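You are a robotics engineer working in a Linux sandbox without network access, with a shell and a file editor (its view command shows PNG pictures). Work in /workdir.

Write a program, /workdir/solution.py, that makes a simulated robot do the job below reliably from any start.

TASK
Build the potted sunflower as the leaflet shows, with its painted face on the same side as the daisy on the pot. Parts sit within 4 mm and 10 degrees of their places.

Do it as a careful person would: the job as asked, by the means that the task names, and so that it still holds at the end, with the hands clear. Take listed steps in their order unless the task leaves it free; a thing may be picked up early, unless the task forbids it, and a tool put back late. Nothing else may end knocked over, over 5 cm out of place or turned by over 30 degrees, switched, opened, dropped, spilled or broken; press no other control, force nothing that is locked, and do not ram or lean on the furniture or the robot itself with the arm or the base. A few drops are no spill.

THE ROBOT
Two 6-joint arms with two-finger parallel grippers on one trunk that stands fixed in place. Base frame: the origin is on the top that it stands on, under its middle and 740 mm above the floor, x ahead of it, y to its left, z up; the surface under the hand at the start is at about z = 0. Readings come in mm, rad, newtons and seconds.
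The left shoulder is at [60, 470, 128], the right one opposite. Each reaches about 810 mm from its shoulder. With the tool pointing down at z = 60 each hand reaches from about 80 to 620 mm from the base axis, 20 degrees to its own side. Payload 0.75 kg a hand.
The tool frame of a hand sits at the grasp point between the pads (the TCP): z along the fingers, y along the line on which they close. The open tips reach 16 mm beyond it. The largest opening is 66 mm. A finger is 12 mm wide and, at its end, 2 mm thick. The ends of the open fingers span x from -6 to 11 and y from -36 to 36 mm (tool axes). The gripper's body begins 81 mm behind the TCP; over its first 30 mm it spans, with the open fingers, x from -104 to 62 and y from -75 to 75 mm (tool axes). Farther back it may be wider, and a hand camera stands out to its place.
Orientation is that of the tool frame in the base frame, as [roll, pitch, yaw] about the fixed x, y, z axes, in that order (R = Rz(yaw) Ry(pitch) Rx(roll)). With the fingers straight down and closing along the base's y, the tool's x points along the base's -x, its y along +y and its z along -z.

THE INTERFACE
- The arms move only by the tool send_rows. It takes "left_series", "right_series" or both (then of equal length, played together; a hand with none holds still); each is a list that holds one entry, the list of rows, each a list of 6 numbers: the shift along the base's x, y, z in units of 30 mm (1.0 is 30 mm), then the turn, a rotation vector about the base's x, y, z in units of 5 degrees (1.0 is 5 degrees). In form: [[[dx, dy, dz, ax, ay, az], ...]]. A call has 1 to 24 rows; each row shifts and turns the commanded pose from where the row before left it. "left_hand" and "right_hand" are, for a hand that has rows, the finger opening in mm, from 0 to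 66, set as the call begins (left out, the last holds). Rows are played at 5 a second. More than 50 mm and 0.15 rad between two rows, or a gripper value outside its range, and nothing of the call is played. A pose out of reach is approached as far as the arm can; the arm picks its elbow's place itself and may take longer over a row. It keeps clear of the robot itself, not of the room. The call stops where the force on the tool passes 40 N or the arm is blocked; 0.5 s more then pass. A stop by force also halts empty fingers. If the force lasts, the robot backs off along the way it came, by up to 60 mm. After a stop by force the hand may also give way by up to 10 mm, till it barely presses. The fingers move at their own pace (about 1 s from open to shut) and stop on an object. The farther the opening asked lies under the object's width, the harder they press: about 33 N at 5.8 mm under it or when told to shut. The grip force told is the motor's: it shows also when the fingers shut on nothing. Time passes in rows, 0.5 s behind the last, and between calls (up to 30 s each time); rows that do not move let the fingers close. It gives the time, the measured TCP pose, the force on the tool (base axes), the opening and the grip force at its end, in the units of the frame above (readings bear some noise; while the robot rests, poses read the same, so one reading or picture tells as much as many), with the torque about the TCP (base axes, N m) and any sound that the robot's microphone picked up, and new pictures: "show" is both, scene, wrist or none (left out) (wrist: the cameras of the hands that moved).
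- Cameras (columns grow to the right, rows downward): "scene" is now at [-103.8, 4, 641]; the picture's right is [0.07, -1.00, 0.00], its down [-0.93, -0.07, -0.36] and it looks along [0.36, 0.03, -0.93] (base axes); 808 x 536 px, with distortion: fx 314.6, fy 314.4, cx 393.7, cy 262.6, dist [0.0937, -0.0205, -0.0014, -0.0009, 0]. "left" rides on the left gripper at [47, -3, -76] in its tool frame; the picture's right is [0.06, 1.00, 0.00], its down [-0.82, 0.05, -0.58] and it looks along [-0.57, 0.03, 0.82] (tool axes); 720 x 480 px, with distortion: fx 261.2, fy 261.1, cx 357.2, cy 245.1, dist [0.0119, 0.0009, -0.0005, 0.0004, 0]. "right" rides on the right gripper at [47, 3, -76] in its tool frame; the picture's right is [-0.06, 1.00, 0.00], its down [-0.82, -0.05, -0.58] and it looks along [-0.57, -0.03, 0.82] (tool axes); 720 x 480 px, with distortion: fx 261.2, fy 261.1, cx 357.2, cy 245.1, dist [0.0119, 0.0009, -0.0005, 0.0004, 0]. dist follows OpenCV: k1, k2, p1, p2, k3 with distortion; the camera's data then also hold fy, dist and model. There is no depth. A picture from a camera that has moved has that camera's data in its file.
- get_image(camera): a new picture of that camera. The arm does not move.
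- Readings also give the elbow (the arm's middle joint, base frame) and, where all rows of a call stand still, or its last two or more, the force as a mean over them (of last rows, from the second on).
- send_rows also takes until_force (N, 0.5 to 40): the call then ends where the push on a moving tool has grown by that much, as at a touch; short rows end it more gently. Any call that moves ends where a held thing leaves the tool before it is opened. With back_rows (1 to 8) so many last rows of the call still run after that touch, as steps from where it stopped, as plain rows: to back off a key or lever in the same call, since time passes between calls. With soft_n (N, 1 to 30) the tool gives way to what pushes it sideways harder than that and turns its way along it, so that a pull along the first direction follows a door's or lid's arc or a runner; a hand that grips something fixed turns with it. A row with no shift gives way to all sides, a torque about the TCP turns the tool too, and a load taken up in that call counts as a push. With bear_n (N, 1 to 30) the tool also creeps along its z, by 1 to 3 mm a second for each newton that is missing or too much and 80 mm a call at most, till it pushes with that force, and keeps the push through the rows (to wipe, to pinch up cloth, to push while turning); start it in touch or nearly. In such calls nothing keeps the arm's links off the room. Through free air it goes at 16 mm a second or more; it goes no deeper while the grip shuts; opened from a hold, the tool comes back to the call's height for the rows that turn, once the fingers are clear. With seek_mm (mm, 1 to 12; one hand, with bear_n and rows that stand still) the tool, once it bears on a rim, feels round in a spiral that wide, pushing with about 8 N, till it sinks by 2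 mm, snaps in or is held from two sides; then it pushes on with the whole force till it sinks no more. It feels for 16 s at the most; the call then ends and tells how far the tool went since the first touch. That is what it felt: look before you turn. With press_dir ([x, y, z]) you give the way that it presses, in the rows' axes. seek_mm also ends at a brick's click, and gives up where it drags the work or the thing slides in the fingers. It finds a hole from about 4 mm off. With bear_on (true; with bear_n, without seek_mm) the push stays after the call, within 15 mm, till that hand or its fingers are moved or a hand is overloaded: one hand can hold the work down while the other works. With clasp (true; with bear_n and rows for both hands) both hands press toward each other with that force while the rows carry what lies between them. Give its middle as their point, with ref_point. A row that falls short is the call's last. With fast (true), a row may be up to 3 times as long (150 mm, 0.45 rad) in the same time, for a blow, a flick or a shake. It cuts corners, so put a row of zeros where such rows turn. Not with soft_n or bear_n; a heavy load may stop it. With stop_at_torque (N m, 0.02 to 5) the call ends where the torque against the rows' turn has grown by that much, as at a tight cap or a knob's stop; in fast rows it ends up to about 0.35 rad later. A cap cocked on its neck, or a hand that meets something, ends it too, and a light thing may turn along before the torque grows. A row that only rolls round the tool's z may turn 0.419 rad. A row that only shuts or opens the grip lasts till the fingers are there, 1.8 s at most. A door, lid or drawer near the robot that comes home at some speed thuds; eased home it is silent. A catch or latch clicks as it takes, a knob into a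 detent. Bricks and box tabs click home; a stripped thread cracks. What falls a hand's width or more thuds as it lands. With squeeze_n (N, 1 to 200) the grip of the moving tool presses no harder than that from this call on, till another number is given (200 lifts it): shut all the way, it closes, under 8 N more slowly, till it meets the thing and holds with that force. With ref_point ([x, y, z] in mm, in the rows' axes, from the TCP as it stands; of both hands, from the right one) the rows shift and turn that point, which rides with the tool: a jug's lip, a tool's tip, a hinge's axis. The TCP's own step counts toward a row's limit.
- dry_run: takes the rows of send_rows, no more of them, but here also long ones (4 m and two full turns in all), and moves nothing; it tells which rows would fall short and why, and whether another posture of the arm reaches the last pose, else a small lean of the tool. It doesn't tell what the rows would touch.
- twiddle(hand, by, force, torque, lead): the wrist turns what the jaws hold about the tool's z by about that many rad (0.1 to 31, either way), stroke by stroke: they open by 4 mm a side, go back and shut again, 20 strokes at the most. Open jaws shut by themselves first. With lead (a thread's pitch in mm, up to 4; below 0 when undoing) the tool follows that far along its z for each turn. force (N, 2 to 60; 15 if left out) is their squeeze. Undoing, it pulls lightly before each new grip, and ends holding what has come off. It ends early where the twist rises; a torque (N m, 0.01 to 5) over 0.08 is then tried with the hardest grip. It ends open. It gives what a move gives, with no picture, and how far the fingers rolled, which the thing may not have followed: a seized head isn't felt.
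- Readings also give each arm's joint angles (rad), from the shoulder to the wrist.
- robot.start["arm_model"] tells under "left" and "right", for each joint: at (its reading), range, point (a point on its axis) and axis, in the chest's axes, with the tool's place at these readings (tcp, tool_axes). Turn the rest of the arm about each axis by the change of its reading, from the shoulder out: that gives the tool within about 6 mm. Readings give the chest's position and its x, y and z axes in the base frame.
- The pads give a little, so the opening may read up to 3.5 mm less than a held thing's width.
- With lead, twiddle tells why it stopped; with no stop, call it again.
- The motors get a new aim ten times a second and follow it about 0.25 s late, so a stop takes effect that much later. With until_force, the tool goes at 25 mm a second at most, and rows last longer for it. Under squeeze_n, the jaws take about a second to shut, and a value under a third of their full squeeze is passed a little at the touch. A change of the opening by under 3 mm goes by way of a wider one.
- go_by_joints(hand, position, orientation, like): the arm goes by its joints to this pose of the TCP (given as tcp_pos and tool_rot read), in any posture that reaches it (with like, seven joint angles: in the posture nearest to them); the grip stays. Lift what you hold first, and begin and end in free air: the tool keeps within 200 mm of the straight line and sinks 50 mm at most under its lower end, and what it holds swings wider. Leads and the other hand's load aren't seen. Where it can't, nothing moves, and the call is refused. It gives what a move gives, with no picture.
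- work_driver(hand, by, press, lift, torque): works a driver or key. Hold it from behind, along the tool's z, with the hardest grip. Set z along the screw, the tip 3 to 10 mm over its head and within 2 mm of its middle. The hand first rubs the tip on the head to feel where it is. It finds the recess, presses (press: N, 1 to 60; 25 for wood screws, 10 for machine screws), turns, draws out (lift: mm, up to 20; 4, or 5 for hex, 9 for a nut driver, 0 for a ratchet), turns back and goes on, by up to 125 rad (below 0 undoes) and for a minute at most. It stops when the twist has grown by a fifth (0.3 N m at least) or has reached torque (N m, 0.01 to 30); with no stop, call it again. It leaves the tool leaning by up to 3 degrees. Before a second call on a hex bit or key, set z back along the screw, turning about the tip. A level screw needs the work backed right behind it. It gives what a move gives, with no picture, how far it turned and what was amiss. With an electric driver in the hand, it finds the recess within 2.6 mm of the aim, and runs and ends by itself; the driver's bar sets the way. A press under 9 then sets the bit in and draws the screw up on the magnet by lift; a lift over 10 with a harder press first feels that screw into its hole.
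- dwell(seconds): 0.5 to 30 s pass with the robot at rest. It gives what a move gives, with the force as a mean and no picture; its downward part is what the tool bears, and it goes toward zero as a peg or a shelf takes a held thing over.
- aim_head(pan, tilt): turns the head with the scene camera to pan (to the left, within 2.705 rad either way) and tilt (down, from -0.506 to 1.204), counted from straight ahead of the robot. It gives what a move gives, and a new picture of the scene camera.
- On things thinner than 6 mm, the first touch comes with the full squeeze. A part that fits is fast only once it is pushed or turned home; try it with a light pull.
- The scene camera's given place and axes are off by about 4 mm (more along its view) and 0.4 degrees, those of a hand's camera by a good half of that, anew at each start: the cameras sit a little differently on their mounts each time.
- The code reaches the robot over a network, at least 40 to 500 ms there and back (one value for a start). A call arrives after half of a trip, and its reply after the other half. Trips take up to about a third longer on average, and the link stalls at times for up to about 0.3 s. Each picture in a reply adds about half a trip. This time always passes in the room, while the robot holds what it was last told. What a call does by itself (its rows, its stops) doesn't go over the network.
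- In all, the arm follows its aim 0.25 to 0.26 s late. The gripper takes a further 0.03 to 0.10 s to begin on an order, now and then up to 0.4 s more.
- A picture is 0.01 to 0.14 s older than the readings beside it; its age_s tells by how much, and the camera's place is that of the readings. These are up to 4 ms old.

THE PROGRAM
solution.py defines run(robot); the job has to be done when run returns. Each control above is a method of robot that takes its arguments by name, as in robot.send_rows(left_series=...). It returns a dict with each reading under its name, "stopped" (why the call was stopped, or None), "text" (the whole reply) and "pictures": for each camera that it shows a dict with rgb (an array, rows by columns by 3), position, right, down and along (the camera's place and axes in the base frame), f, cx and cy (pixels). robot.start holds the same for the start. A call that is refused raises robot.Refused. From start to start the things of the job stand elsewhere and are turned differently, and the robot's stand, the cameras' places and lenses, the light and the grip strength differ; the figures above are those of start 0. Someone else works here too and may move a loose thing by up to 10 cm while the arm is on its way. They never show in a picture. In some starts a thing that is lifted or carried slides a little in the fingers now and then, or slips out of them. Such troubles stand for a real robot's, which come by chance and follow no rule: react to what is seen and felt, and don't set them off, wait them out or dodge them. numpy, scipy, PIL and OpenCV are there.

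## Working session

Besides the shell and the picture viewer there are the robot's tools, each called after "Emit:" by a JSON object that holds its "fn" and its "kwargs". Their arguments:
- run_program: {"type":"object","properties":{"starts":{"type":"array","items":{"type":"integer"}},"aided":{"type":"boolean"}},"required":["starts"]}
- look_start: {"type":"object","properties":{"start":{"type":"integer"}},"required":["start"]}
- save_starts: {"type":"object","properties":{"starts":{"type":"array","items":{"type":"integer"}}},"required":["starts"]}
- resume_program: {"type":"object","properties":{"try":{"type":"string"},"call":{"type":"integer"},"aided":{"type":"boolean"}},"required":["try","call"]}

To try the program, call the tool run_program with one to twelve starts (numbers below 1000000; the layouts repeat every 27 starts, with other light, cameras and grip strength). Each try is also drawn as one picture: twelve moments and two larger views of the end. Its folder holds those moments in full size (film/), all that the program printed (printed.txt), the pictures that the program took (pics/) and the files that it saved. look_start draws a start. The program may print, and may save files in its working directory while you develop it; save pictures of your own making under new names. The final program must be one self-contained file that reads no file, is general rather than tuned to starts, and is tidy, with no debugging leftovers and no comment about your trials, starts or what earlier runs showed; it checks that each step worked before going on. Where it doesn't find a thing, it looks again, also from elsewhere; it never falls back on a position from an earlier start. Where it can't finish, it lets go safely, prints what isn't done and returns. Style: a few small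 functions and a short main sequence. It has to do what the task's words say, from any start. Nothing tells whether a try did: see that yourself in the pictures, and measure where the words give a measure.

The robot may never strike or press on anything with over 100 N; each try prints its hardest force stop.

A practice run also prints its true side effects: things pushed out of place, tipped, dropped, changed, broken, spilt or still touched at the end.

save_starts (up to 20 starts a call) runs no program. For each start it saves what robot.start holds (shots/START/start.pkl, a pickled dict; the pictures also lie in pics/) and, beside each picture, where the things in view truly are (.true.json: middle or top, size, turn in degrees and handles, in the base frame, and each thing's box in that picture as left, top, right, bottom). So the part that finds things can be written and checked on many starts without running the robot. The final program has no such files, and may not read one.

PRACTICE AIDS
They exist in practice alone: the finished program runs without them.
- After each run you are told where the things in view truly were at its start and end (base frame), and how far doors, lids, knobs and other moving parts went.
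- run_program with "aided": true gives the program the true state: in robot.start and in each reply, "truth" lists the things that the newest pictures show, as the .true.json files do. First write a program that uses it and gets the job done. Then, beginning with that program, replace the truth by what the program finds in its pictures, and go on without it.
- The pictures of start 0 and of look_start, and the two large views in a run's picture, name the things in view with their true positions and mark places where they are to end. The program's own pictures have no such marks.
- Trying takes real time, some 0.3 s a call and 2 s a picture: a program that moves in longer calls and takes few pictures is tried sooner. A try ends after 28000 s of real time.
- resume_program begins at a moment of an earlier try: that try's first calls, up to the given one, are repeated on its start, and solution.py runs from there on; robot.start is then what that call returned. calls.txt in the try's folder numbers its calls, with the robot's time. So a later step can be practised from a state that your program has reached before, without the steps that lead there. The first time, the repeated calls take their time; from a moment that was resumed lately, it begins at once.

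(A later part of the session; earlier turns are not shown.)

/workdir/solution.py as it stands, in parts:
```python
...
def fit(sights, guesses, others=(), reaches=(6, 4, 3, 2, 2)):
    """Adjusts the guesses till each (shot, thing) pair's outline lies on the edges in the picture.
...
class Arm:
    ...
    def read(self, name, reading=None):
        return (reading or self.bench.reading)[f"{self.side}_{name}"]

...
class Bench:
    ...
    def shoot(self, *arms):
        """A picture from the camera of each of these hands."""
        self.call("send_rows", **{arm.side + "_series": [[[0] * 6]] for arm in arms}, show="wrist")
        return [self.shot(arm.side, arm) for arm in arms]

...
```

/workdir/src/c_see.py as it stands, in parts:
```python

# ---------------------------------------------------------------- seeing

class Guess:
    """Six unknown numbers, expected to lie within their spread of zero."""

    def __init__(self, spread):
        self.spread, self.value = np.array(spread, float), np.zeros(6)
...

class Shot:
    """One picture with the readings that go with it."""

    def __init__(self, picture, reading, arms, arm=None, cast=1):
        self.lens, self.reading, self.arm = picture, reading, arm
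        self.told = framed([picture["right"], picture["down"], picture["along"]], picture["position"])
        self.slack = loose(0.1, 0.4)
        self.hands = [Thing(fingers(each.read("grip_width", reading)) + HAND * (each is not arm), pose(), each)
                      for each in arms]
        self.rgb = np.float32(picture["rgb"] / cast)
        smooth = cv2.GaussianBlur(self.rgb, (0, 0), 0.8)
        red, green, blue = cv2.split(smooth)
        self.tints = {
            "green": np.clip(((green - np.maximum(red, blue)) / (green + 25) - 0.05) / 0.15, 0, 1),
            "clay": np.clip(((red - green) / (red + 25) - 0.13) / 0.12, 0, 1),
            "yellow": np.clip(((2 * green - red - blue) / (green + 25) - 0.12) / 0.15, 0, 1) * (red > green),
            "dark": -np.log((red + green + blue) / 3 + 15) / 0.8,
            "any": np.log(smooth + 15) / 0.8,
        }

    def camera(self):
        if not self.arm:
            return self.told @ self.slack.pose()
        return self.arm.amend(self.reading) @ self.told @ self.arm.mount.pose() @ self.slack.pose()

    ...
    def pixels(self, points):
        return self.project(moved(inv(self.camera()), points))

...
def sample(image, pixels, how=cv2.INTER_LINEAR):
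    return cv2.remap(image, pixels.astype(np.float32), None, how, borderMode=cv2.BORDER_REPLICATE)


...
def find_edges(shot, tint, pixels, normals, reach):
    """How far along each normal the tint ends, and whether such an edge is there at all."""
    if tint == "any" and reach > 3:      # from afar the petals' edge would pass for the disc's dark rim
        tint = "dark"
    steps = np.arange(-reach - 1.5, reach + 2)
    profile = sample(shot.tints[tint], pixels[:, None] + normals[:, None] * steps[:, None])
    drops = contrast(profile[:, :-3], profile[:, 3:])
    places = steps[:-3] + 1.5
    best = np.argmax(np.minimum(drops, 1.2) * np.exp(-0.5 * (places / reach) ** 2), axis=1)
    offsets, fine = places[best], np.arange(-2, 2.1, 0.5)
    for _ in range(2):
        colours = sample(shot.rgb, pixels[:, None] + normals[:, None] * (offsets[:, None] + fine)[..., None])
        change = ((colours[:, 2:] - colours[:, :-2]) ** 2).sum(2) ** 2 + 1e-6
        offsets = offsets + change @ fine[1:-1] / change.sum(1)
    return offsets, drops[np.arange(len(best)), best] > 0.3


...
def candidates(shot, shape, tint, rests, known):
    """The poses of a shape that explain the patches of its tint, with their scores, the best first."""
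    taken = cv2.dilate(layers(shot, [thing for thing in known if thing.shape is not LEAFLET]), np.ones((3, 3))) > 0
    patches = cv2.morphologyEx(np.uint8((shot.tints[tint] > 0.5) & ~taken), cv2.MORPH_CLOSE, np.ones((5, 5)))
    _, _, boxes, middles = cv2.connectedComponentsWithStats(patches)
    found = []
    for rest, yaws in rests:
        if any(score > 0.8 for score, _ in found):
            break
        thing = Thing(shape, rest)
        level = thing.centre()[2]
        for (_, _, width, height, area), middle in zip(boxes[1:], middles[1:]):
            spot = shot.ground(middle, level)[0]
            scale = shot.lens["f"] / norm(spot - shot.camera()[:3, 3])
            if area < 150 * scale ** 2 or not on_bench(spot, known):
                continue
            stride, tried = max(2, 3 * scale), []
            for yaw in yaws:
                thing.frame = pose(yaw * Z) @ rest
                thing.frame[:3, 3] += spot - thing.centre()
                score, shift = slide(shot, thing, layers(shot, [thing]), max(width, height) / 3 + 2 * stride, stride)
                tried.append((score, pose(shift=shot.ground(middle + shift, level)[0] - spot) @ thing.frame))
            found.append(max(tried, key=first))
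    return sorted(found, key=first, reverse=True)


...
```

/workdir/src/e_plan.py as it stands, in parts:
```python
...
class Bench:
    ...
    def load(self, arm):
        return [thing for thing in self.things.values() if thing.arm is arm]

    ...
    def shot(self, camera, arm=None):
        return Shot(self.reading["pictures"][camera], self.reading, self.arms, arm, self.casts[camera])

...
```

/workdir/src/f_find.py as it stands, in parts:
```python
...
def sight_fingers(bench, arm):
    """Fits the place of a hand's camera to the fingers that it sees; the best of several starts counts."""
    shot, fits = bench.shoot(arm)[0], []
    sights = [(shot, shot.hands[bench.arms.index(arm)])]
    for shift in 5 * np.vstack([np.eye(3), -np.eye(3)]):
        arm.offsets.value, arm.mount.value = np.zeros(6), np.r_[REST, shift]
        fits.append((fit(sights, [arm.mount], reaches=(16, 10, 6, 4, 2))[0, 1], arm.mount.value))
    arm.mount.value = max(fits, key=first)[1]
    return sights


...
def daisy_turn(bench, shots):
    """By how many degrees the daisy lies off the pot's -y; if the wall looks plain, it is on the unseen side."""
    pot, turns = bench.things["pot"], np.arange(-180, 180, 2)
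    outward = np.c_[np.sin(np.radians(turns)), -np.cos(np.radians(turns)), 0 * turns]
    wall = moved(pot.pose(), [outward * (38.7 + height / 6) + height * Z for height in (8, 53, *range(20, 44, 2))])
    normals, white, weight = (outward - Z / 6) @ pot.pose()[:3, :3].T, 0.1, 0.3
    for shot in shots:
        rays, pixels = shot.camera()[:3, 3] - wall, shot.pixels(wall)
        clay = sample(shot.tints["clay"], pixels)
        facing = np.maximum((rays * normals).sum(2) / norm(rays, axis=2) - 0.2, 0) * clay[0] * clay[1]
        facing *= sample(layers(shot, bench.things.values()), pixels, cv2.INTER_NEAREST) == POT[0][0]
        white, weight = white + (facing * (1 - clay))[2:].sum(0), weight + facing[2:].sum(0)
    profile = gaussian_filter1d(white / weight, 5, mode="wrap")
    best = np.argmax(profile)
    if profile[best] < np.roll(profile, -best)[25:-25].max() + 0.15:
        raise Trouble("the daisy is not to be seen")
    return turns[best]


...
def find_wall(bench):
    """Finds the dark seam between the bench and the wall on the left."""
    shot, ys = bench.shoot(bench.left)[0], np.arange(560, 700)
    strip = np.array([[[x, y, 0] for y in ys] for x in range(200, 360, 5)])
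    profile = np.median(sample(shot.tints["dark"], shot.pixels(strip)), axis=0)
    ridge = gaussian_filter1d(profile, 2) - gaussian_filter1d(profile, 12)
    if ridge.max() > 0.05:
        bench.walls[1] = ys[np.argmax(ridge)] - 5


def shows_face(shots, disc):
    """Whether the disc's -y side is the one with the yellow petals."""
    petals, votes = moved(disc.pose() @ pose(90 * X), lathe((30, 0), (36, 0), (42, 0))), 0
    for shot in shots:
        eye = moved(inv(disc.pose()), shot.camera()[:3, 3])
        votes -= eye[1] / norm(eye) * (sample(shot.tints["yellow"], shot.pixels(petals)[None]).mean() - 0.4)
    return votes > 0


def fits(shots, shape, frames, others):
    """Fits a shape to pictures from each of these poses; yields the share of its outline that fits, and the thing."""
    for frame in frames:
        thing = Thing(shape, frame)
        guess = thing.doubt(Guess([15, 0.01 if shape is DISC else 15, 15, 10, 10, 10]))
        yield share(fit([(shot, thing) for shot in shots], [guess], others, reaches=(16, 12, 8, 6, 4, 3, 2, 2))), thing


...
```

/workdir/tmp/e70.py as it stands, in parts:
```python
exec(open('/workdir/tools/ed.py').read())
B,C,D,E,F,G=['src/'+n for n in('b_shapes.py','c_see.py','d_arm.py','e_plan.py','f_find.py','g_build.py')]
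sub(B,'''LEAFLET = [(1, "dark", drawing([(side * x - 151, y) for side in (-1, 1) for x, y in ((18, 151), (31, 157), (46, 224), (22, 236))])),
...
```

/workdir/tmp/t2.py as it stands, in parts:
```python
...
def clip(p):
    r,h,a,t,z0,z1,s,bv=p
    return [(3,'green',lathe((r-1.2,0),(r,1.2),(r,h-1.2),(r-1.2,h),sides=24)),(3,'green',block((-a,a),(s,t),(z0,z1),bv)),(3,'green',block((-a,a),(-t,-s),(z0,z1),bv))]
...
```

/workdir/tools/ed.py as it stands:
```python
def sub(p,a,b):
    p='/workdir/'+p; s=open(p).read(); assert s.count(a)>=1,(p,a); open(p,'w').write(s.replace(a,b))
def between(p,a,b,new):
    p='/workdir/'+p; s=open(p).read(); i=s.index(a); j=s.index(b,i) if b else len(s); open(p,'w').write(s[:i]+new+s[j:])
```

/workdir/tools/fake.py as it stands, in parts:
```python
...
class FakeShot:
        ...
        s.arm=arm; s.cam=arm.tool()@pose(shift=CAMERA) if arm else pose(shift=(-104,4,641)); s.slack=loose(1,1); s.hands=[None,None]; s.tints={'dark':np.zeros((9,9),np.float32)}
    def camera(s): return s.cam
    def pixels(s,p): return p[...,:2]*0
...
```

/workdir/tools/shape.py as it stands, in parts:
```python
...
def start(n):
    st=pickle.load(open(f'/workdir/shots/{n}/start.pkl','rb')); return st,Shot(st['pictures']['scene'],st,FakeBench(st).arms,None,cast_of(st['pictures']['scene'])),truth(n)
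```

```bash
cd /workdir && cat > tools/lint.py <<'EOF'
import ast,builtins,symtable,re,collections
src=open('/workdir/solution.py').read()
top=symtable.symtable(src,'s','exec'); defined={s.get_name() for s in top.get_symbols() if s.is_assigned() or s.is_imported() or s.is_namespace()}
used=collections.Counter(n.id for n in ast.walk(ast.parse(src)) if isinstance(n,ast.Name) and isinstance(n.ctx,ast.Load))
def walk(t):
    for s in t.get_symbols():
        n=s.get_name()
        if s.is_global() and s.is_referenced() and n not in defined and not hasattr(builtins,n): print('undefined',n,'in',t.get_name())
        if t.get_type()=='function' and s.is_local() and n in defined: print('shadows',n,'in',t.get_name())
    for c in t.get_children(): walk(c)
walk(top)
print('unused',[n for n in defined if not used[n]])
for f in ast.walk(ast.parse(src)):
    if isinstance(f,ast.FunctionDef):
        loads={n.id for n in ast.walk(f) if isinstance(n,ast.Name) and isinstance(n.ctx,ast.Load)}
        st={n.id for n in ast.walk(f) if isinstance(n,ast.Name) and isinstance(n.ctx,ast.Store)}|{a.arg for a in f.args.args}
        if st-loads-{'_','self'}: print('unused local',f.name,st-loads-{'_'})
        if f.end_lineno-f.lineno>24: print('long',f.name,f.end_lineno-f.lineno+1)
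        if not re.search(r'(?<!def )\b'+f.name+r'\b',src): print('unused def',f.name)
EOF
python3 tools/lint.py; (timeout 550 python3 tools/fake.py 0 1 5 8 14 > tmp/f1.txt 2>&1 &  timeout 550 python3 tools/fake.py 17 18 20 25 > tmp/f2.txt 2>&1; wait); cat tmp/f1.txt tmp/f2.txt | cut -c1-220
```

```text
shadows height in lifted
shadows corners in block
shadows corners in skin
shadows side in blade
shadows edge in blade
shadows side in fingers
shadows corners in fingers
shadows x in project
shadows y in project
shadows height in ground
shadows corners in rim
shadows corners in layers
shadows corners in outline
shadows side in outline
shadows back in outline
shadows side in genexpr
shadows height in candidates
shadows x in genexpr
shadows y in genexpr
shadows side in __init__
shadows x in solve
shadows y in solve
shadows corners in sweep
shadows corners in follow
shadows side in hand_points
shadows x in clearance
shadows y in clearance
shadows back in way_out
shadows height in comfort
shadows back in route
shadows corners in route
shadows corners in travel
shadows x in viewpoints
shadows y in viewpoints
shadows corners in look
shadows corners in genexpr
shadows x in wide_views
shadows y in wide_views
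shadows fits in sight_fingers
shadows height in daisy_turn
shadows x in find_wall
shadows y in find_wall
shadows height in place
shadows height in tool_at
unused ['run']
long fit 26
long route 27
long place 36
unused def run
unused def __init__
unused def __init__
unused def __init__
unused def __init__
unused def __init__
unused def __init__
 0 t668 c369 p78 cpu45 | stem r0 0 14/14 | leaf pair r1 25 16/13 | clip r0 10 11/16 | disc l0 5 15/16 | <the sunflower is built>
 1 t724 c382 p78 cpu55 | stem r0 5 16/16 | leaf pair r1 25 12/13 | clip r0 40 10/16 | disc l0 0 15/11 | <the sunflower is built>
 5 t681 c372 p78 cpu65 | stem r0 10 16/16 | leaf pair r3 20 11/10 | clip r1 15 16/15 | disc l0 0 15/12 | <the sunflower is built>
 8 t654 c365 p78 cpu39 | stem r0 15 16/16 | leaf pair l1 35 14/16 | clip r0 20 10/16 | disc l0 0 15/13 | <the sunflower is built>
14 t658 c365 p78 cpu51 | stem r0 5 16/16 | leaf pair r1 10 5/8 | clip r0 10 11/12 | disc l0 5 15/16 | <the sunflower is built>
17 t703 c385 p78 cpu45 | stem r0 0 16/16 | leaf pair r1 40 8/13 | clip r0 0 13/16 | disc r0 55 13/16 | <the sunflower is built>
18 t656 c365 p78 cpu53 | stem r0 5 16/16 | leaf pair r1 25 12/13 | clip r0 10 11/15 | disc l0 5 15/14 | <the sunflower is built>
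20 t685 c374 p78 cpu40 | stem r0 0 14/16 | leaf pair l1 35 14/16 | clip r0 0 13/14 | disc l0 10 15/16 | <the sunflower is built>
25 t655 c366 p78 cpu43 | stem r0 5 16/16 | leaf pair r1 25 15/13 | clip r0 10 11/16 | disc l0 5 15/14 | <the sunflower is built>
```

```bash
cd /workdir && python3 - <<'EOF'
exec(open('/workdir/tools/ed.py').read())
F='src/f_find.py'
sub(F,"shot, fits = bench.shoot(arm)[0], []","shot, results = bench.shoot(arm)[0], []")
sub(F,"        fits.append((fit(sights, [arm.mount]","        results.append((fit(sights, [arm.mount]")
sub(F,"max(fits, key=first)[1]","max(results, key=first)[1]")
EOF
tools/build.sh && cp solution.py tmp/final_v18.py && md5sum solution.py
```

```text
1364 solution.py
5963a7c7e62a4259506f767c7e4f4a72  solution.py
```

Emit:
{"fn": "run_program", "kwargs": {"starts": [200,201,202,203,204,205,206,207,208,209,210,211], "aided": false}}

```text
start 200: the program ran to its end; ended at 932 s after 494 calls; force stops 0; side effects: none; picture: runs/033_start200/film.png
truly, at the start (base frame, mm): daisy pot middle [166.0, 50.0, 36.0], turned 23.0 degrees; square stem middle [197.0, -124.0, 86.0], turned -92.0 degrees; leaf pair middle [85.0, -144.0, 25.0], turned -19.0 degrees; disc clip middle [237.0, -192.0, 30.0], turned 94.0 degrees; sunflower disc middle [185.0, 272.0, 70.0], turned -73.0 degrees; sunflower leaflet middle [369.0, 3.0, 133.0], turned -89.0 degrees; flower parts board middle [145.0, -178.0, 20.0], turned -92.0 degrees; sunflower disc holder middle [187.0, 273.0, 16.0], turned -73.0 degrees
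truly, at the end (base frame, mm): daisy pot middle [174.0, 106.0, 36.0], turned 22.0 degrees; square stem middle [174.0, 106.0, 112.0], turned -68.0 degrees; leaf pair middle [174.0, 106.0, 114.0], turned -158.0 degrees; disc clip middle [174.0, 106.0, 192.0], turned 22.0 degrees; sunflower disc middle [175.0, 106.0, 254.0], turned 22.0 degrees; sunflower disc holder middle [186.0, 274.0, 16.0], turned -72.0 degrees; brush box middle [270.0, -723.0, 10.0], turned 1.0 degrees; flower parts board middle [145.0, -178.0, 20.0], turned -92.0 degrees
the pot is not where it was seen
the clip does not sit right
the sunflower is built

start 201: the program ran to its end; ended at 887 s after 440 calls; force stops 0; side effects: none; picture: runs/033_start201/film.png
truly, at the start (base frame, mm): daisy pot middle [146.0, 58.0, 36.0], turned 146.0 degrees; square stem middle [198.0, -115.0, 86.0], turned -90.0 degrees; leaf pair middle [236.0, -311.0, 16.0], turned 176.0 degrees; disc clip middle [74.0, -158.0, 30.0], turned 164.0 degrees; sunflower disc middle [170.0, 223.0, 70.0], turned -115.0 degrees; sunflower leaflet middle [390.0, 57.0, 133.0], turned -94.0 degrees; flower parts board middle [148.0, -170.0, 20.0], turned -90.0 degrees; sunflower disc holder middle [172.0, 222.0, 16.0], turned -115.0 degrees
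truly, at the end (base frame, mm): daisy pot middle [146.0, 58.0, 36.0], turned 146.0 degrees; square stem middle [146.0, 58.0, 112.0], turned -124.0 degrees; leaf pair middle [146.0, 59.0, 114.0], turned 145.0 degrees; disc clip middle [147.0, 59.0, 192.0], turned 145.0 degrees; sunflower disc middle [146.0, 60.0, 254.0], turned 144.0 degrees; sunflower disc holder middle [172.0, 223.0, 16.0], turned -115.0 degrees; brush box middle [270.0, -723.0, 10.0], turned 1.0 degrees; flower parts board middle [147.0, -171.0, 20.0], turned -90.0 degrees; sunflower leaflet middle [390.0, 57.0, 133.0], turned -94.0 degrees
the sunflower is built

start 202: the program ran to its end; ended at 698 s after 389 calls; force stops 0; side effects: none; picture: runs/033_start202/film.png
truly, at the start (base frame, mm): daisy pot middle [164.0, 26.0, 36.0], turned -76.0 degrees; square stem middle [194.0, -104.0, 86.0], turned -89.0 degrees; leaf pair middle [189.0, -248.0, 25.0], turned -176.0 degrees; disc clip middle [321.0, -349.0, 21.0], turned -101.0 degrees; sunflower disc middle [154.0, 258.0, 70.0], turned -122.0 degrees; sunflower leaflet middle [380.0, 133.0, 133.0], turned -92.0 degrees; sunflower disc holder middle [156.0, 257.0, 16.0], turned -122.0 degrees; flower parts board middle [145.0, -160.0, 20.0], turned -89.0 degrees
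truly, at the end (base frame, mm): daisy pot middle [164.0, 26.0, 36.0], turned -76.0 degrees; square stem middle [164.0, 27.0, 112.0], turned -166.0 degrees; leaf pair middle [165.0, 27.0, 114.0], turned 103.0 degrees; disc clip middle [164.0, 27.0, 192.0], turned -81.0 degrees; sunflower disc middle [164.0, 28.0, 254.0], turned -82.0 degrees; sunflower disc holder middle [154.0, 260.0, 16.0], turned -122.0 degrees; sunflower leaflet middle [380.0, 133.0, 133.0], turned -92.0 degrees; brush box middle [270.0, -723.0, 10.0], turned 1.0 degrees; flower parts board middle [144.0, -162.0, 20.0], turned -89.0 degrees
the sunflower is built

start 203: the program ran to its end; ended at 1611 s after 766 calls; force stops 0; side effects: none; picture: runs/033_start203/film.png
truly, at the start (base frame, mm): daisy pot middle [163.0, 46.0, 36.0], turned -115.0 degrees; square stem middle [205.0, -105.0, 86.0], turned -93.0 degrees; leaf pair middle [103.0, -278.0, 16.0], turned 165.0 degrees; disc clip middle [178.0, -175.0, 30.0], turned 58.0 degrees; sunflower disc middle [190.0, 258.0, 70.0], turned -69.0 degrees; sunflower leaflet middle [390.0, 18.0, 133.0], turned -94.0 degrees; sunflower disc holder middle [193.0, 259.0, 16.0], turned -69.0 degrees; flower parts board middle [152.0, -158.0, 20.0], turned -93.0 degrees
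truly, at the end (base frame, mm): daisy pot middle [163.0, 46.0, 36.0], turned -115.0 degrees; square stem middle [163.0, 46.0, 112.0], turned -25.0 degrees; leaf pair middle [163.0, 47.0, 114.0], turned -114.0 degrees; disc clip middle [163.0, 47.0, 192.0], turned 67.0 degrees; sunflower disc middle [163.0, 46.0, 254.0], turned -113.0 degrees; sunflower disc holder middle [193.0, 260.0, 16.0], turned -69.0 degrees; brush box middle [270.0, -723.0, 10.0], turned 1.0 degrees; flower parts board middle [152.0, -160.0, 20.0], turned -93.0 degrees
another grasp of the leaf pair is needed
the disc does not sit right
the disc does not sit right
the disc does not sit right
the sunflower is built

start 204: the program ran to its end; ended at 1023 s after 462 calls; force stops 0; side effects: none; picture: runs/033_start204/film.png
truly, at the start (base frame, mm): daisy pot middle [152.0, 24.0, 36.0], turned 168.0 degrees; square stem middle [194.0, -110.0, 86.0], turned -93.0 degrees; leaf pair middle [208.0, -304.0, 16.0], turned 4.0 degrees; disc clip middle [93.0, -214.0, 30.0], turned -166.0 degrees; sunflower disc middle [209.0, 225.0, 70.0], turned -82.0 degrees; sunflower leaflet middle [385.0, 96.0, 133.0], turned -90.0 degrees; sunflower disc holder middle [211.0, 225.0, 16.0], turned -82.0 degrees; flower parts board middle [141.0, -163.0, 20.0], turned -93.0 degrees
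truly, at the end (base frame, mm): daisy pot middle [152.0, 24.0, 36.0], turned 168.0 degrees; square stem middle [151.0, 25.0, 112.0], turned 79.0 degrees; leaf pair middle [152.0, 25.0, 114.0], turned 170.0 degrees; disc clip middle [152.0, 25.0, 192.0], turned -11.0 degrees; sunflower disc middle [151.0, 24.0, 254.0], turned 169.0 degrees; sunflower disc holder middle [210.0, 225.0, 16.0], turned -82.0 degrees; brush box middle [270.0, -723.0, 10.0], turned 1.0 degrees; sunflower leaflet middle [385.0, 96.0, 133.0], turned -90.0 degrees; flower parts board middle [140.0, -165.0, 20.0], turned -93.0 degrees
the leaf pair was moved
the sunflower is built

start 205: the program ran to its end; ended at 890 s after 405 calls; force stops 0; side effects: none; picture: runs/033_start205/film.png
truly, at the start (base frame, mm): daisy pot middle [169.0, 51.0, 36.0], turned -147.0 degrees; square stem middle [209.0, -120.0, 86.0], turned -89.0 degrees; leaf pair middle [24.0, -224.0, 16.0], turned -65.0 degrees; disc clip middle [183.0, -180.0, 30.0], turned 36.0 degrees; sunflower disc middle [164.0, 226.0, 70.0], turned -124.0 degrees; sunflower leaflet middle [384.0, 17.0, 133.0], turned -90.0 degrees; flower parts board middle [159.0, -175.0, 20.0], turned -89.0 degrees; sunflower disc holder middle [166.0, 225.0, 16.0], turned -124.0 degrees
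truly, at the end (base frame, mm): daisy pot middle [169.0, 51.0, 36.0], turned -147.0 degrees; square stem middle [169.0, 51.0, 112.0], turned -56.0 degrees; leaf pair middle [169.0, 51.0, 114.0], turned -147.0 degrees; disc clip middle [169.0, 51.0, 192.0], turned 34.0 degrees; sunflower disc middle [169.0, 53.0, 254.0], turned -146.0 degrees; sunflower disc holder middle [163.0, 228.0, 16.0], turned -123.0 degrees; brush box middle [270.0, -723.0, 10.0], turned 1.0 degrees; flower parts board middle [157.0, -178.0, 20.0], turned -89.0 degrees
the sunflower is built

start 206: the program ran to its end; ended at 851 s after 432 calls; force stops 0; side effects: none; picture: runs/033_start206/film.png
truly, at the start (base frame, mm): daisy pot middle [124.0, -6.0, 36.0], turned -85.0 degrees; square stem middle [130.0, -155.0, 86.0], turned -96.0 degrees; leaf pair middle [158.0, -345.0, 16.0], turned -14.0 degrees; disc clip middle [93.0, -205.0, 30.0], turned 55.0 degrees; sunflower disc middle [111.0, 247.0, 70.0], turned -111.0 degrees; flower parts board middle [75.0, -204.0, 20.0], turned -96.0 degrees; sunflower disc holder middle [114.0, 246.0, 16.0], turned -111.0 degrees; sunflower leaflet middle [326.0, 17.0, 133.0], turned -93.0 degrees
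truly, at the end (base frame, mm): daisy pot middle [124.0, -6.0, 36.0], turned -85.0 degrees; square stem middle [124.0, -6.0, 112.0], turned 5.0 degrees; leaf pair middle [125.0, -6.0, 114.0], turned -85.0 degrees; disc clip middle [124.0, -6.0, 192.0], turned 96.0 degrees; sunflower disc middle [123.0, -8.0, 254.0], turned -84.0 degrees; sunflower disc holder middle [111.0, 247.0, 16.0], turned -110.0 degrees; flower parts board middle [75.0, -205.0, 20.0], turned -96.0 degrees; brush box middle [220.0, -773.0, 10.0], turned 1.0 degrees
the sunflower is built

start 207: the program ran to its end; ended at 1085 s after 603 calls; force stops 0; side effects: none; picture: runs/033_start207/film.png
truly, at the start (base frame, mm): daisy pot middle [177.0, 40.0, 36.0], turned -116.0 degrees; square stem middle [198.0, -115.0, 86.0], turned -90.0 degrees; leaf pair middle [37.0, -164.0, 19.0], turned 32.0 degrees; disc clip middle [205.0, -187.0, 30.0], turned 39.0 degrees; sunflower disc middle [126.0, 240.0, 70.0], turned -73.0 degrees; sunflower leaflet middle [384.0, 48.0, 133.0], turned -90.0 degrees; flower parts board middle [148.0, -170.0, 20.0], turned -90.0 degrees; sunflower disc holder middle [128.0, 241.0, 16.0], turned -73.0 degrees
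truly, at the end (base frame, mm): daisy pot middle [177.0, 40.0, 36.0], turned -116.0 degrees; square stem middle [177.0, 41.0, 112.0], turned -116.0 degrees; leaf pair middle [178.0, 41.0, 114.0], turned -114.0 degrees; disc clip middle [177.0, 41.0, 192.0], turned 65.0 degrees; sunflower disc middle [178.0, 42.0, 254.0], turned -116.0 degrees; sunflower disc holder middle [129.0, 242.0, 16.0], turned -73.0 degrees; brush box middle [270.0, -723.0, 10.0], turned 1.0 degrees; flower parts board middle [147.0, -172.0, 20.0], turned -90.0 degrees; sunflower leaflet middle [384.0, 48.0, 133.0], turned -90.0 degrees
the disc does not sit right
the disc does not sit right
the sunflower is built

start 208: the program ran to its end; ended at 775 s after 433 calls; force stops 0; side effects: none; picture: runs/033_start208/film.png
truly, at the start (base frame, mm): daisy pot middle [170.0, 45.0, 36.0], turned -65.0 degrees; square stem middle [203.0, -111.0, 86.0], turned -94.0 degrees; leaf pair middle [98.0, -189.0, 25.0], turned 161.0 degrees; disc clip middle [211.0, -167.0, 30.0], turned 179.0 degrees; sunflower disc middle [121.0, 261.0, 70.0], turned -97.0 degrees; sunflower leaflet middle [385.0, -3.0, 133.0], turned -87.0 degrees; flower parts board middle [149.0, -163.0, 20.0], turned -94.0 degrees; sunflower disc holder middle [123.0, 261.0, 16.0], turned -97.0 degrees
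truly, at the end (base frame, mm): daisy pot middle [170.0, 45.0, 36.0], turned -65.0 degrees; square stem middle [169.0, 45.0, 112.0], turned -155.0 degrees; leaf pair middle [170.0, 45.0, 114.0], turned -63.0 degrees; disc clip middle [169.0, 45.0, 192.0], turned 114.0 degrees; sunflower disc middle [169.0, 46.0, 254.0], turned -66.0 degrees; sunflower disc holder middle [122.0, 262.0, 16.0], turned -97.0 degrees; brush box middle [270.0, -723.0, 10.0], turned 1.0 degrees; flower parts board middle [148.0, -166.0, 20.0], turned -95.0 degrees
the sunflower is built

start 209: the program ran to its end; ended at 779 s after 430 calls; force stops 0; side effects: none; picture: runs/033_start209/film.png
truly, at the start (base frame, mm): daisy pot middle [145.0, 10.0, 36.0], turned -97.0 degrees; square stem middle [198.0, -115.0, 86.0], turned -90.0 degrees; leaf pair middle [86.0, -212.0, 25.0], turned 103.0 degrees; disc clip middle [169.0, -295.0, 21.0], turned 112.0 degrees; sunflower disc middle [208.0, 218.0, 70.0], turned -83.0 degrees; sunflower disc holder middle [211.0, 218.0, 16.0], turned -83.0 degrees; brush box middle [270.0, -723.0, 10.0], turned 1.0 degrees; flower parts board middle [148.0, -170.0, 20.0], turned -90.0 degrees
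truly, at the end (base frame, mm): daisy pot middle [145.0, 10.0, 36.0], turned -97.0 degrees; square stem middle [145.0, 11.0, 112.0], turned -7.0 degrees; leaf pair middle [145.0, 10.0, 114.0], turned 81.0 degrees; disc clip middle [145.0, 10.0, 192.0], turned 83.0 degrees; sunflower disc middle [145.0, 11.0, 254.0], turned -97.0 degrees; sunflower disc holder middle [212.0, 221.0, 16.0], turned -84.0 degrees; brush box middle [270.0, -723.0, 10.0], turned 1.0 degrees; flower parts board middle [146.0, -173.0, 20.0], turned -90.0 degrees; sunflower leaflet middle [387.0, 58.0, 133.0], turned -92.0 degrees
the sunflower is built

start 210: the program ran to its end; ended at 775 s after 397 calls; force stops 0; side effects: none; picture: runs/033_start210/film.png
truly, at the start (base frame, mm): daisy pot middle [177.0, -24.0, 36.0], turned 77.0 degrees; square stem middle [198.0, -165.0, 86.0], turned -90.0 degrees; leaf pair middle [80.0, -185.0, 25.0], turned -15.0 degrees; disc clip middle [297.0, -318.0, 21.0], turned 5.0 degrees; sunflower disc middle [185.0, 190.0, 70.0], turned -111.0 degrees; flower parts board middle [148.0, -220.0, 20.0], turned -90.0 degrees; sunflower disc holder middle [188.0, 189.0, 16.0], turned -111.0 degrees; sunflower leaflet middle [367.0, 72.0, 133.0], turned -92.0 degrees
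truly, at the end (base frame, mm): daisy pot middle [177.0, -24.0, 36.0], turned 77.0 degrees; square stem middle [177.0, -24.0, 112.0], turned -13.0 degrees; leaf pair middle [178.0, -24.0, 114.0], turned 77.0 degrees; disc clip middle [178.0, -24.0, 192.0], turned 76.0 degrees; sunflower disc middle [179.0, -23.0, 254.0], turned 76.0 degrees; sunflower disc holder middle [187.0, 190.0, 16.0], turned -111.0 degrees; flower parts board middle [147.0, -223.0, 20.0], turned -90.0 degrees; sunflower leaflet middle [367.0, 72.0, 133.0], turned -92.0 degrees; brush box middle [270.0, -773.0, 10.0], turned 1.0 degrees
the sunflower is built

start 211: the program did not end by itself; ended at 202 s after 69 calls; force stops 0; side effects: none; picture: runs/033_start211/film.png
truly, at the start (base frame, mm): daisy pot middle [127.0, 35.0, 36.0], turned -168.0 degrees; square stem middle [169.0, -114.0, 86.0], turned -80.0 degrees; leaf pair middle [109.0, -280.0, 25.0], turned -41.0 degrees; disc clip middle [295.0, -220.0, 21.0], turned 139.0 degrees; sunflower disc middle [192.0, 293.0, 70.0], turned -92.0 degrees; sunflower leaflet middle [386.0, 114.0, 133.0], turned -87.0 degrees; flower parts board middle [129.0, -177.0, 20.0], turned -80.0 degrees; sunflower disc holder middle [195.0, 293.0, 16.0], turned -92.0 degrees
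truly, at the end (base frame, mm): daisy pot middle [127.0, 35.0, 36.0], turned -168.0 degrees; square stem middle [169.0, -114.0, 86.0], turned -80.0 degrees; leaf pair middle [109.0, -280.0, 25.0], turned -41.0 degrees; disc clip middle [295.0, -220.0, 21.0], turned 139.0 degrees; sunflower disc middle [192.0, 293.0, 70.0], turned -92.0 degrees; sunflower disc holder middle [195.0, 293.0, 16.0], turned -92.0 degrees; sunflower leaflet middle [386.0, 114.0, 133.0], turned -87.0 degrees; brush box middle [270.0, -723.0, 10.0], turned 1.0 degrees; flower parts board middle [129.0, -177.0, 20.0], turned -80.0 degrees
```

```bash
cd /workdir; ls -la runs/033_start211 runs/033_start211/film; cat runs/033_start211/printed.txt; tail -12 runs/033_start211/calls.txt | cut -c1-250; ls -la --time-style=full-iso runs/033_start211/pics | tail -8; ls -ld --time-style=full-iso runs/033_*; free -m; df -h /workdir /tmp
```

```text
runs/033_start211:
total 1400
drwxr-xr-x   4 agent agent    4096 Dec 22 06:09 .
drwxr-xr-x 117 agent agent    4096 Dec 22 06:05 ..
-rw-r--r--   1 agent agent    1400 Jan  1  1970 calls.txt
drwxr-xr-x   2 agent agent    4096 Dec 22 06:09 film
-rw-r--r--   1 agent agent 1343005 Jan  1  1970 film.png
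drwxr-xr-x   2 agent agent    4096 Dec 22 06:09 pics
-rw-r--r--   1 agent agent       0 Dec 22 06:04 printed.txt
-rw-r--r--   1 agent agent   66827 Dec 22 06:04 solution.py

runs/033_start211/film:
total 2812
drwxr-xr-x 2 agent agent   4096 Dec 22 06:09 .
drwxr-xr-x 4 agent agent   4096 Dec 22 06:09 ..
-rw-r--r-- 1 agent agent 239898 Jan  1  1970 00_0s.png
-rw-r--r-- 1 agent agent 243298 Jan  1  1970 01_7s.png
-rw-r--r-- 1 agent agent 237147 Jan  1  1970 02_20s.png
-rw-r--r-- 1 agent agent 232588 Jan  1  1970 03_36s.png
-rw-r--r-- 1 agent agent 233929 Jan  1  1970 04_51s.png
-rw-r--r-- 1 agent agent 229448 Jan  1  1970 05_80s.png
-rw-r--r-- 1 agent agent 236813 Jan  1  1970 06_100s.png
-rw-r--r-- 1 agent agent 237726 Jan  1  1970 07_120s.png
-rw-r--r-- 1 agent agent 242636 Jan  1  1970 08_139s.png
-rw-r--r-- 1 agent agent 228350 Jan  1  1970 09_162s.png
-rw-r--r-- 1 agent agent 241658 Jan  1  1970 10_193s.png
-rw-r--r-- 1 agent agent 243247 Jan  1  1970 11_202s.png
58 163.2 s send_rows
59 164.3 s send_rows
60 171.2 s send_rows
61 173.2 s send_rows
62 174.3 s send_rows
63 181.6 s send_rows
64 183.3 s send_rows
65 184.8 s send_rows
66 186.0 s send_rows
67 192.6 s send_rows
68 194.3 s send_rows
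69 201.7 s aim_head
-rw-r--r-- 1 agent agent    271 1970-01-01 00:00:00.000000000 +0000 078_right.json
-rw-r--r-- 1 agent agent 440719 1970-01-01 00:00:00.000000000 +0000 078_right.png
-rw-r--r-- 1 agent agent    275 1970-01-01 00:00:00.000000000 +0000 082_right.json
-rw-r--r-- 1 agent agent 421149 1970-01-01 00:00:00.000000000 +0000 082_right.png
-rw-r--r-- 1 agent agent    273 1970-01-01 00:00:00.000000000 +0000 087_right.json
-rw-r--r-- 1 agent agent 429619 1970-01-01 00:00:00.000000000 +0000 087_right.png
-rw-r--r-- 1 agent agent    272 1970-01-01 00:00:00.000000000 +0000 091_scene.json
-rw-r--r-- 1 agent agent 510473 1970-01-01 00:00:00.000000000 +0000 091_scene.png
drwxr-xr-x 4 agent agent 4096 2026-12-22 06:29:00.499811791 +0000 runs/033_start200
drwxr-xr-x 4 agent agent 4096 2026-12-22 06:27:00.671807661 +0000 runs/033_start201
drwxr-xr-x 4 agent agent 4096 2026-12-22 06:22:57.731799288 +0000 runs/033_start202
drwxr-xr-x 4 agent agent 4096 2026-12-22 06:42:48.239840319 +0000 runs/033_start203
drwxr-xr-x 4 agent agent 4096 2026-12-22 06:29:37.443813064 +0000 runs/033_start204
drwxr-xr-x 4 agent agent 4096 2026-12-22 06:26:24.759806424 +0000 runs/033_start205
drwxr-xr-x 4 agent agent 4096 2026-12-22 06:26:45.363807134 +0000 runs/033_start206
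drwxr-xr-x 4 agent agent 4096 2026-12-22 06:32:21.651818724 +0000 runs/033_start207
drwxr-xr-x 4 agent agent 4096 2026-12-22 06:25:37.771804804 +0000 runs/033_start208
drwxr-xr-x 4 agent agent 4096 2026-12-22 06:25:37.403804791 +0000 runs/033_start209
drwxr-xr-x 4 agent agent 4096 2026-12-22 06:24:55.003803330 +0000 runs/033_start210
drwxr-xr-x 4 agent agent 4096 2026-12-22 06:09:59.771772477 +0000 runs/033_start211
               total        used        free      shared  buff/cache   available
Mem:            3987         366        3612          13         242        3620
Swap:              0           0           0
Filesystem      Size  Used Avail Use% Mounted on
/dev/vda        252G   14G   68G  17% /
/dev/vda        252G   14G   68G  17% /
```

View /workdir/runs/033_start211/film.png

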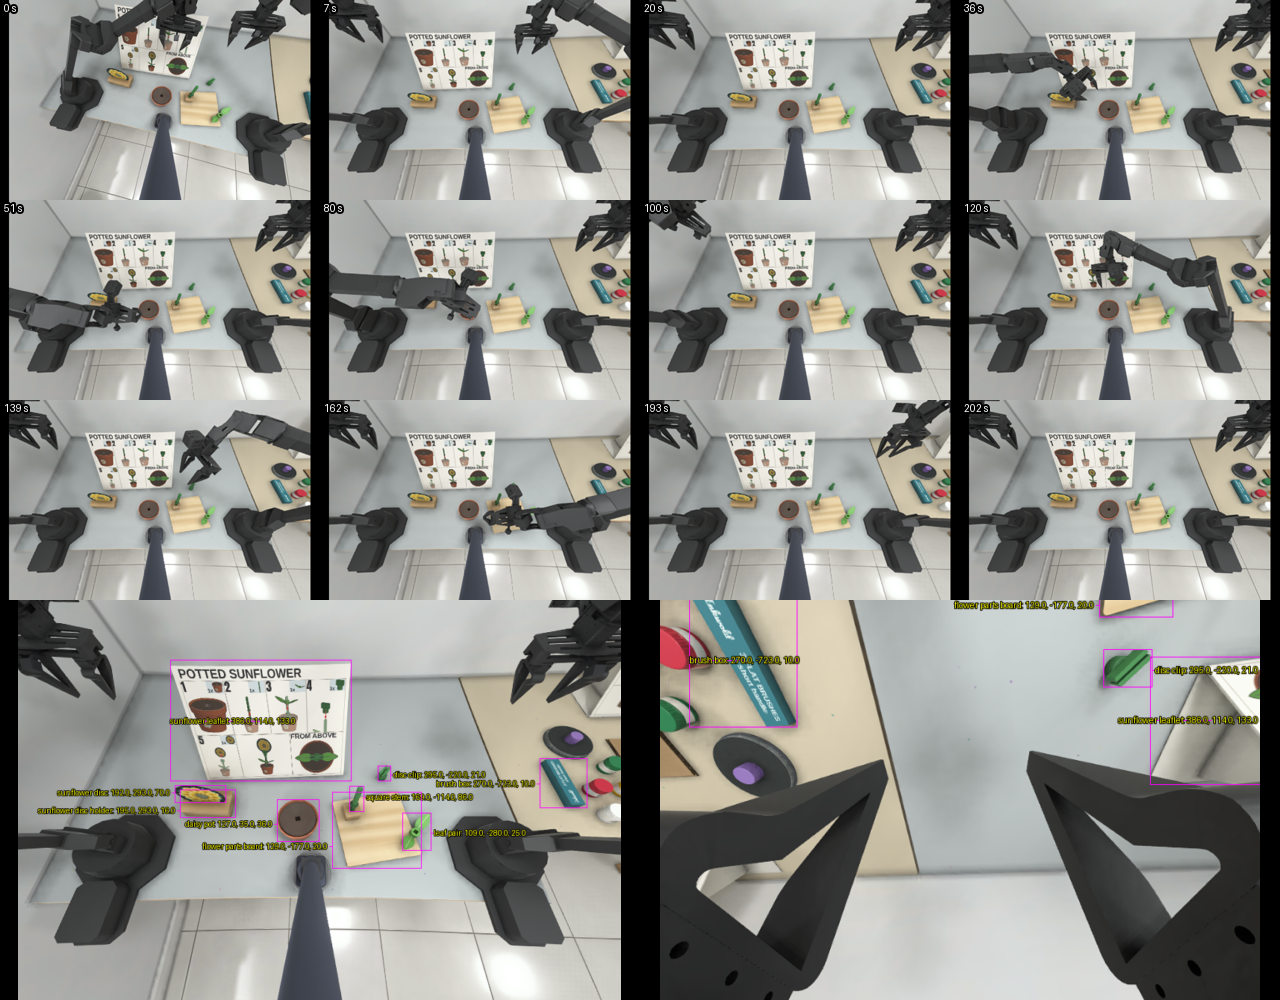

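```bash
cd /workdir && cat > tmp/t71.py <<'EOF'
import glob,re,numpy as np
np.set_printoptions(precision=1,suppress=True)
rows=[]
for d in sorted(glob.glob('runs/02[0-9]_*')+glob.glob('runs/03*')):
    try: L=open(d+'/log.txt').read().split('\n')
    except: continue
    for l in L:
        m=re.search(r"is_seated \['(.*?)'\] \S+ (True|False) \[(.*?)\] \[(.*?)\]",l)
        if m: rows.append((d,m[1],m[2],np.array(m[3].split(),float),np.array(m[4].split(),float)))
for n in('stem','leaves','leaf pair','clip','disc'):
    R=[r for r in rows if r[1]==n and r[0]>='runs/024']
    if not R: continue
    A=np.array([r[3] for r in R if r[2]=='True']); print(n,len(R),'mean',A.mean(0),'sd',A.std(0),'max z',A[:,2].max(),'max lat',np.hypot(A[:,0],A[:,1]).max())
    for r in R:
        if r[2]=='False': print('   ',r[0],r[3],r[4])
EOF
python3 tmp/t71.py
```

```text
stem 40 mean [0.  0.  0.2] sd [0.6 0.3 0.5] max z 0.7 max lat 1.2649110640673518
leaves 22 mean [ 0.1  0.  -0.6] sd [0.4 0.4 0.2] max z -0.1 max lat 0.9219544457292888
leaf pair 13 mean [ 0.1  0.1 -0.3] sd [0.3 0.4 0.9] max z 2.6 max lat 0.9219544457292888
clip 37 mean [-0.1  0.1  0.3] sd [0.9 1.2 0.8] max z 2.0 max lat 2.8861739379323623
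disc 41 mean [ 0.1 -0.4  1.6] sd [1.2 1.6 0.6] max z 2.5 max lat 3.3241540277189325
    runs/024_start52 [-1.   3.6  0.7] [-3.6 -0.5 -1.4]
    runs/024_start52 [-0.8  3.7  1. ] [-3.9 -0.5 -1.3]
    runs/026_start29 [-0.2  2.9  1.7] [-3.2  0.4 -0.4]
    runs/026_start29 [-0.   2.4  2. ] [-3.1  0.4 -0.2]
    runs/026_start30 [ 1.4 -3.5  2.5] [ 3.5 -0.2  0.8]
    runs/026_start30 [ 1.3 -3.6  2.1] [ 3.4 -0.2  0.9]
    runs/026_start30 [ 0.5 -3.4  1.9] [3.3 0.3 0.8]
    runs/026_start30 [ 0.4 -3.3  2. ] [3.3 0.3 1.1]
    runs/026_start31 [-2.2 -3.   0.3] [ 3.3 -0.1  1.1]
    runs/026_start31 [-1.9 -3.3  0.4] [ 3.6 -0.1  1.4]
    runs/027_start33 [ 0.4 -2.6  1.2] [ 3.4 -0.2  0.3]
    runs/027_start33 [ 0.3 -2.5  1.3] [ 3.5 -0.3  0.3]
    runs/027_start33 [-0.6  3.8  2. ] [-1.2 -0.   0.7]
```

```bash
cd /workdir && cp -r src tmp/src_v18 && cat > tmp/e71.py <<'EOF'
exec(open('/workdir/tools/ed.py').read())
B,C,D,E,F,G=['src/'+n for n in('b_shapes.py','c_see.py','d_arm.py','e_plan.py','f_find.py','g_build.py')]
between(C,'        self.rgb = np.float32(picture["rgb"] / cast)','    def camera(self):','''        self.rgb, self.tints = picture["rgb"], tints_of(picture["rgb"] / cast)

    def tint(self, name, pixels):
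        return sample(self.tints[name], pixels) / TINT_UNIT

''')
sub(C,'''class Shot:
''','''def tints_of(rgb):
    """How strongly each pixel has each tint; kept as bytes, since many pictures are in use at once."""
    smooth = cv2.GaussianBlur(np.float32(rgb), (0, 0), 0.8)
    red, green, blue = cv2.split(smooth)
    tints = {
        "green": np.clip(((green - np.maximum(red, blue)) / (green + 25) - 0.05) / 0.15, 0, 1),
        "clay": np.clip(((red - green) / (red + 25) - 0.13) / 0.12, 0, 1),
        "yellow": np.clip(((2 * green - red - blue) / (green + 25) - 0.12) / 0.15, 0, 1) * (red > green),
        "dark": np.log(350 / ((red + green + blue) / 3 + 15)) / 0.8,
        "any": np.log(smooth / 15 + 1) / 0.8,
    }
    return {name: cv2.convertScaleAbs(tint, alpha=TINT_UNIT) for name, tint in tints.items()}


class Shot:
''')
sub(C,'''# ---------------------------------------------------------------- seeing

''','''# ---------------------------------------------------------------- seeing

TINT_UNIT = 64


''')
sub(C,'''    return cv2.remap(image, pixels.astype(np.float32), None, how, borderMode=cv2.BORDER_REPLICATE)''',
'''    return np.float32(cv2.remap(image, np.float32(pixels), None, how, borderMode=cv2.BORDER_REPLICATE))''')
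sub(C,'sample(shot.tints[tint], ','shot.tint(tint, ')
sub(C,'''        inside, outside = (shot.tint(tint, (pixels + side * stride * normals)[:, None] + shifts)
                           for side in (-0.8, 1.1))
''','''        inside, outside = (shot.tint(tint, (pixels + off * stride * normals)[:, None] + shifts) for off in (-0.8, 1.1))
''')
sub(C,'''    patches = cv2.morphologyEx(np.uint8((shot.tints[tint] > 0.5) & ~taken), cv2.MORPH_CLOSE, np.ones((5, 5)))''',
'''    patches = np.uint8((shot.tints[tint] > TINT_UNIT / 2) & ~taken)
    patches = cv2.morphologyEx(patches, cv2.MORPH_CLOSE, np.ones((5, 5)))''')
sub(F,'sample(shot.tints["clay"], ','shot.tint("clay", ')
sub(F,'sample(shot.tints["dark"], ','shot.tint("dark", ')
sub(F,'sample(shot.tints["yellow"], ','shot.tint("yellow", ')
sub(G,'sample(shot.tints["dark"], ','shot.tint("dark", ')
sub('tools/fake.py',"    def camera(s): return s.cam","    def tint(s,n,p): return np.zeros(p.shape[:2])\n    def camera(s): return s.cam")
EOF
python3 tmp/e71.py; tools/build.sh; python3 tmp/mem.py solution.py; grep -n "\.tints" src/*.py; python3 -c "
import pickle; s=pickle.load(open('shots/0/start.pkl','rb')); p=s['pictures']['left']['rgb']; print(p.dtype,p.shape,p.flags)"; cat tools/shape.py | head -20
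```

```text
1375 solution.py
start anon 4576 kB hwm 12464 kB
imported anon 43452 kB hwm 88788 kB
bench anon 44200 kB hwm 112016 kB
18 shots anon 117032 kB hwm 165348 kB
0.4701962150000001
leaflet 0.862 anon 115552 kB hwm 182232 kB
pot 0.869 anon 115556 kB hwm 182232 kB
disc 0.969 anon 115556 kB hwm 182232 kB
leaf pair 0.711 anon 115592 kB hwm 182232 kB
stem 0.892 anon 115600 kB hwm 182232 kB
clip 0.870 anon 115600 kB hwm 182232 kB
slide anon 115632 kB hwm 182232 kB
room anon 115784 kB hwm 186164 kB
src/c_see.py:82:        self.rgb, self.tints = picture["rgb"], tints_of(picture["rgb"] / cast)
src/c_see.py:85:        return sample(self.tints[name], pixels) / TINT_UNIT
src/c_see.py:269:    patches = np.uint8((shot.tints[tint] > TINT_UNIT / 2) & ~taken)
uint8 (480, 720, 3)   C_CONTIGUOUS : True
  F_CONTIGUOUS : False
  OWNDATA : False
  WRITEABLE : True
  ALIGNED : True
  WRITEBACKIFCOPY : False

"""dev helpers: overlay + shape parameter fitting"""
import pickle,sys,os
os.environ.setdefault('OMP_NUM_THREADS','1')
src=''.join(open('/workdir/src/'+f).read() for f in sorted(os.listdir('/workdir/src')) if f.endswith('.py'))
exec(compile(src,'src','exec'))
np.set_printoptions(precision=2,suppress=True,linewidth=200)
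def overlay(shot,things,others=(),box=None,sc=3,size=420,label=''):
    mask=layers(shot,list(things)+list(others)); pts=[]
    for t in things:
        for tint,p,px,n in outline(shot,t,mask):
            o,th=find_edges(shot,tint,px,n,2); pts+=list(zip(px,th&(abs(o)<1.2)))
    if box is None:
        a=np.array([p for p,_ in pts]) if pts else np.array([[0,0],[720,480]]); c=(a.min(0)+a.max(0))/2; r=(a.max(0)-a.min(0)).max()/2+12; box=(c[0]-r,c[1]-r,2*r)
    sc=size/box[2]; M=np.array([[sc,0,-box[0]*sc],[0,sc,-box[1]*sc]])
    im=cv2.warpAffine(np.ascontiguousarray(shot.lens['rgb'][...,::-1]),M,(size,size),flags=cv2.INTER_CUBIC)
    for p,ok in pts: cv2.circle(im,tuple(np.int32((M[:,:2]@p+M[:,2])*8)),9,(255,0,0) if ok else (0,0,255),-1,cv2.LINE_AA,3)
    cv2.putText(im,label,(3,14),0,.45,(255,0,255),1)
    return im
def mosaic(ims,cols,name='/workdir/tmp/m.png'):
    ims=list(ims)
```

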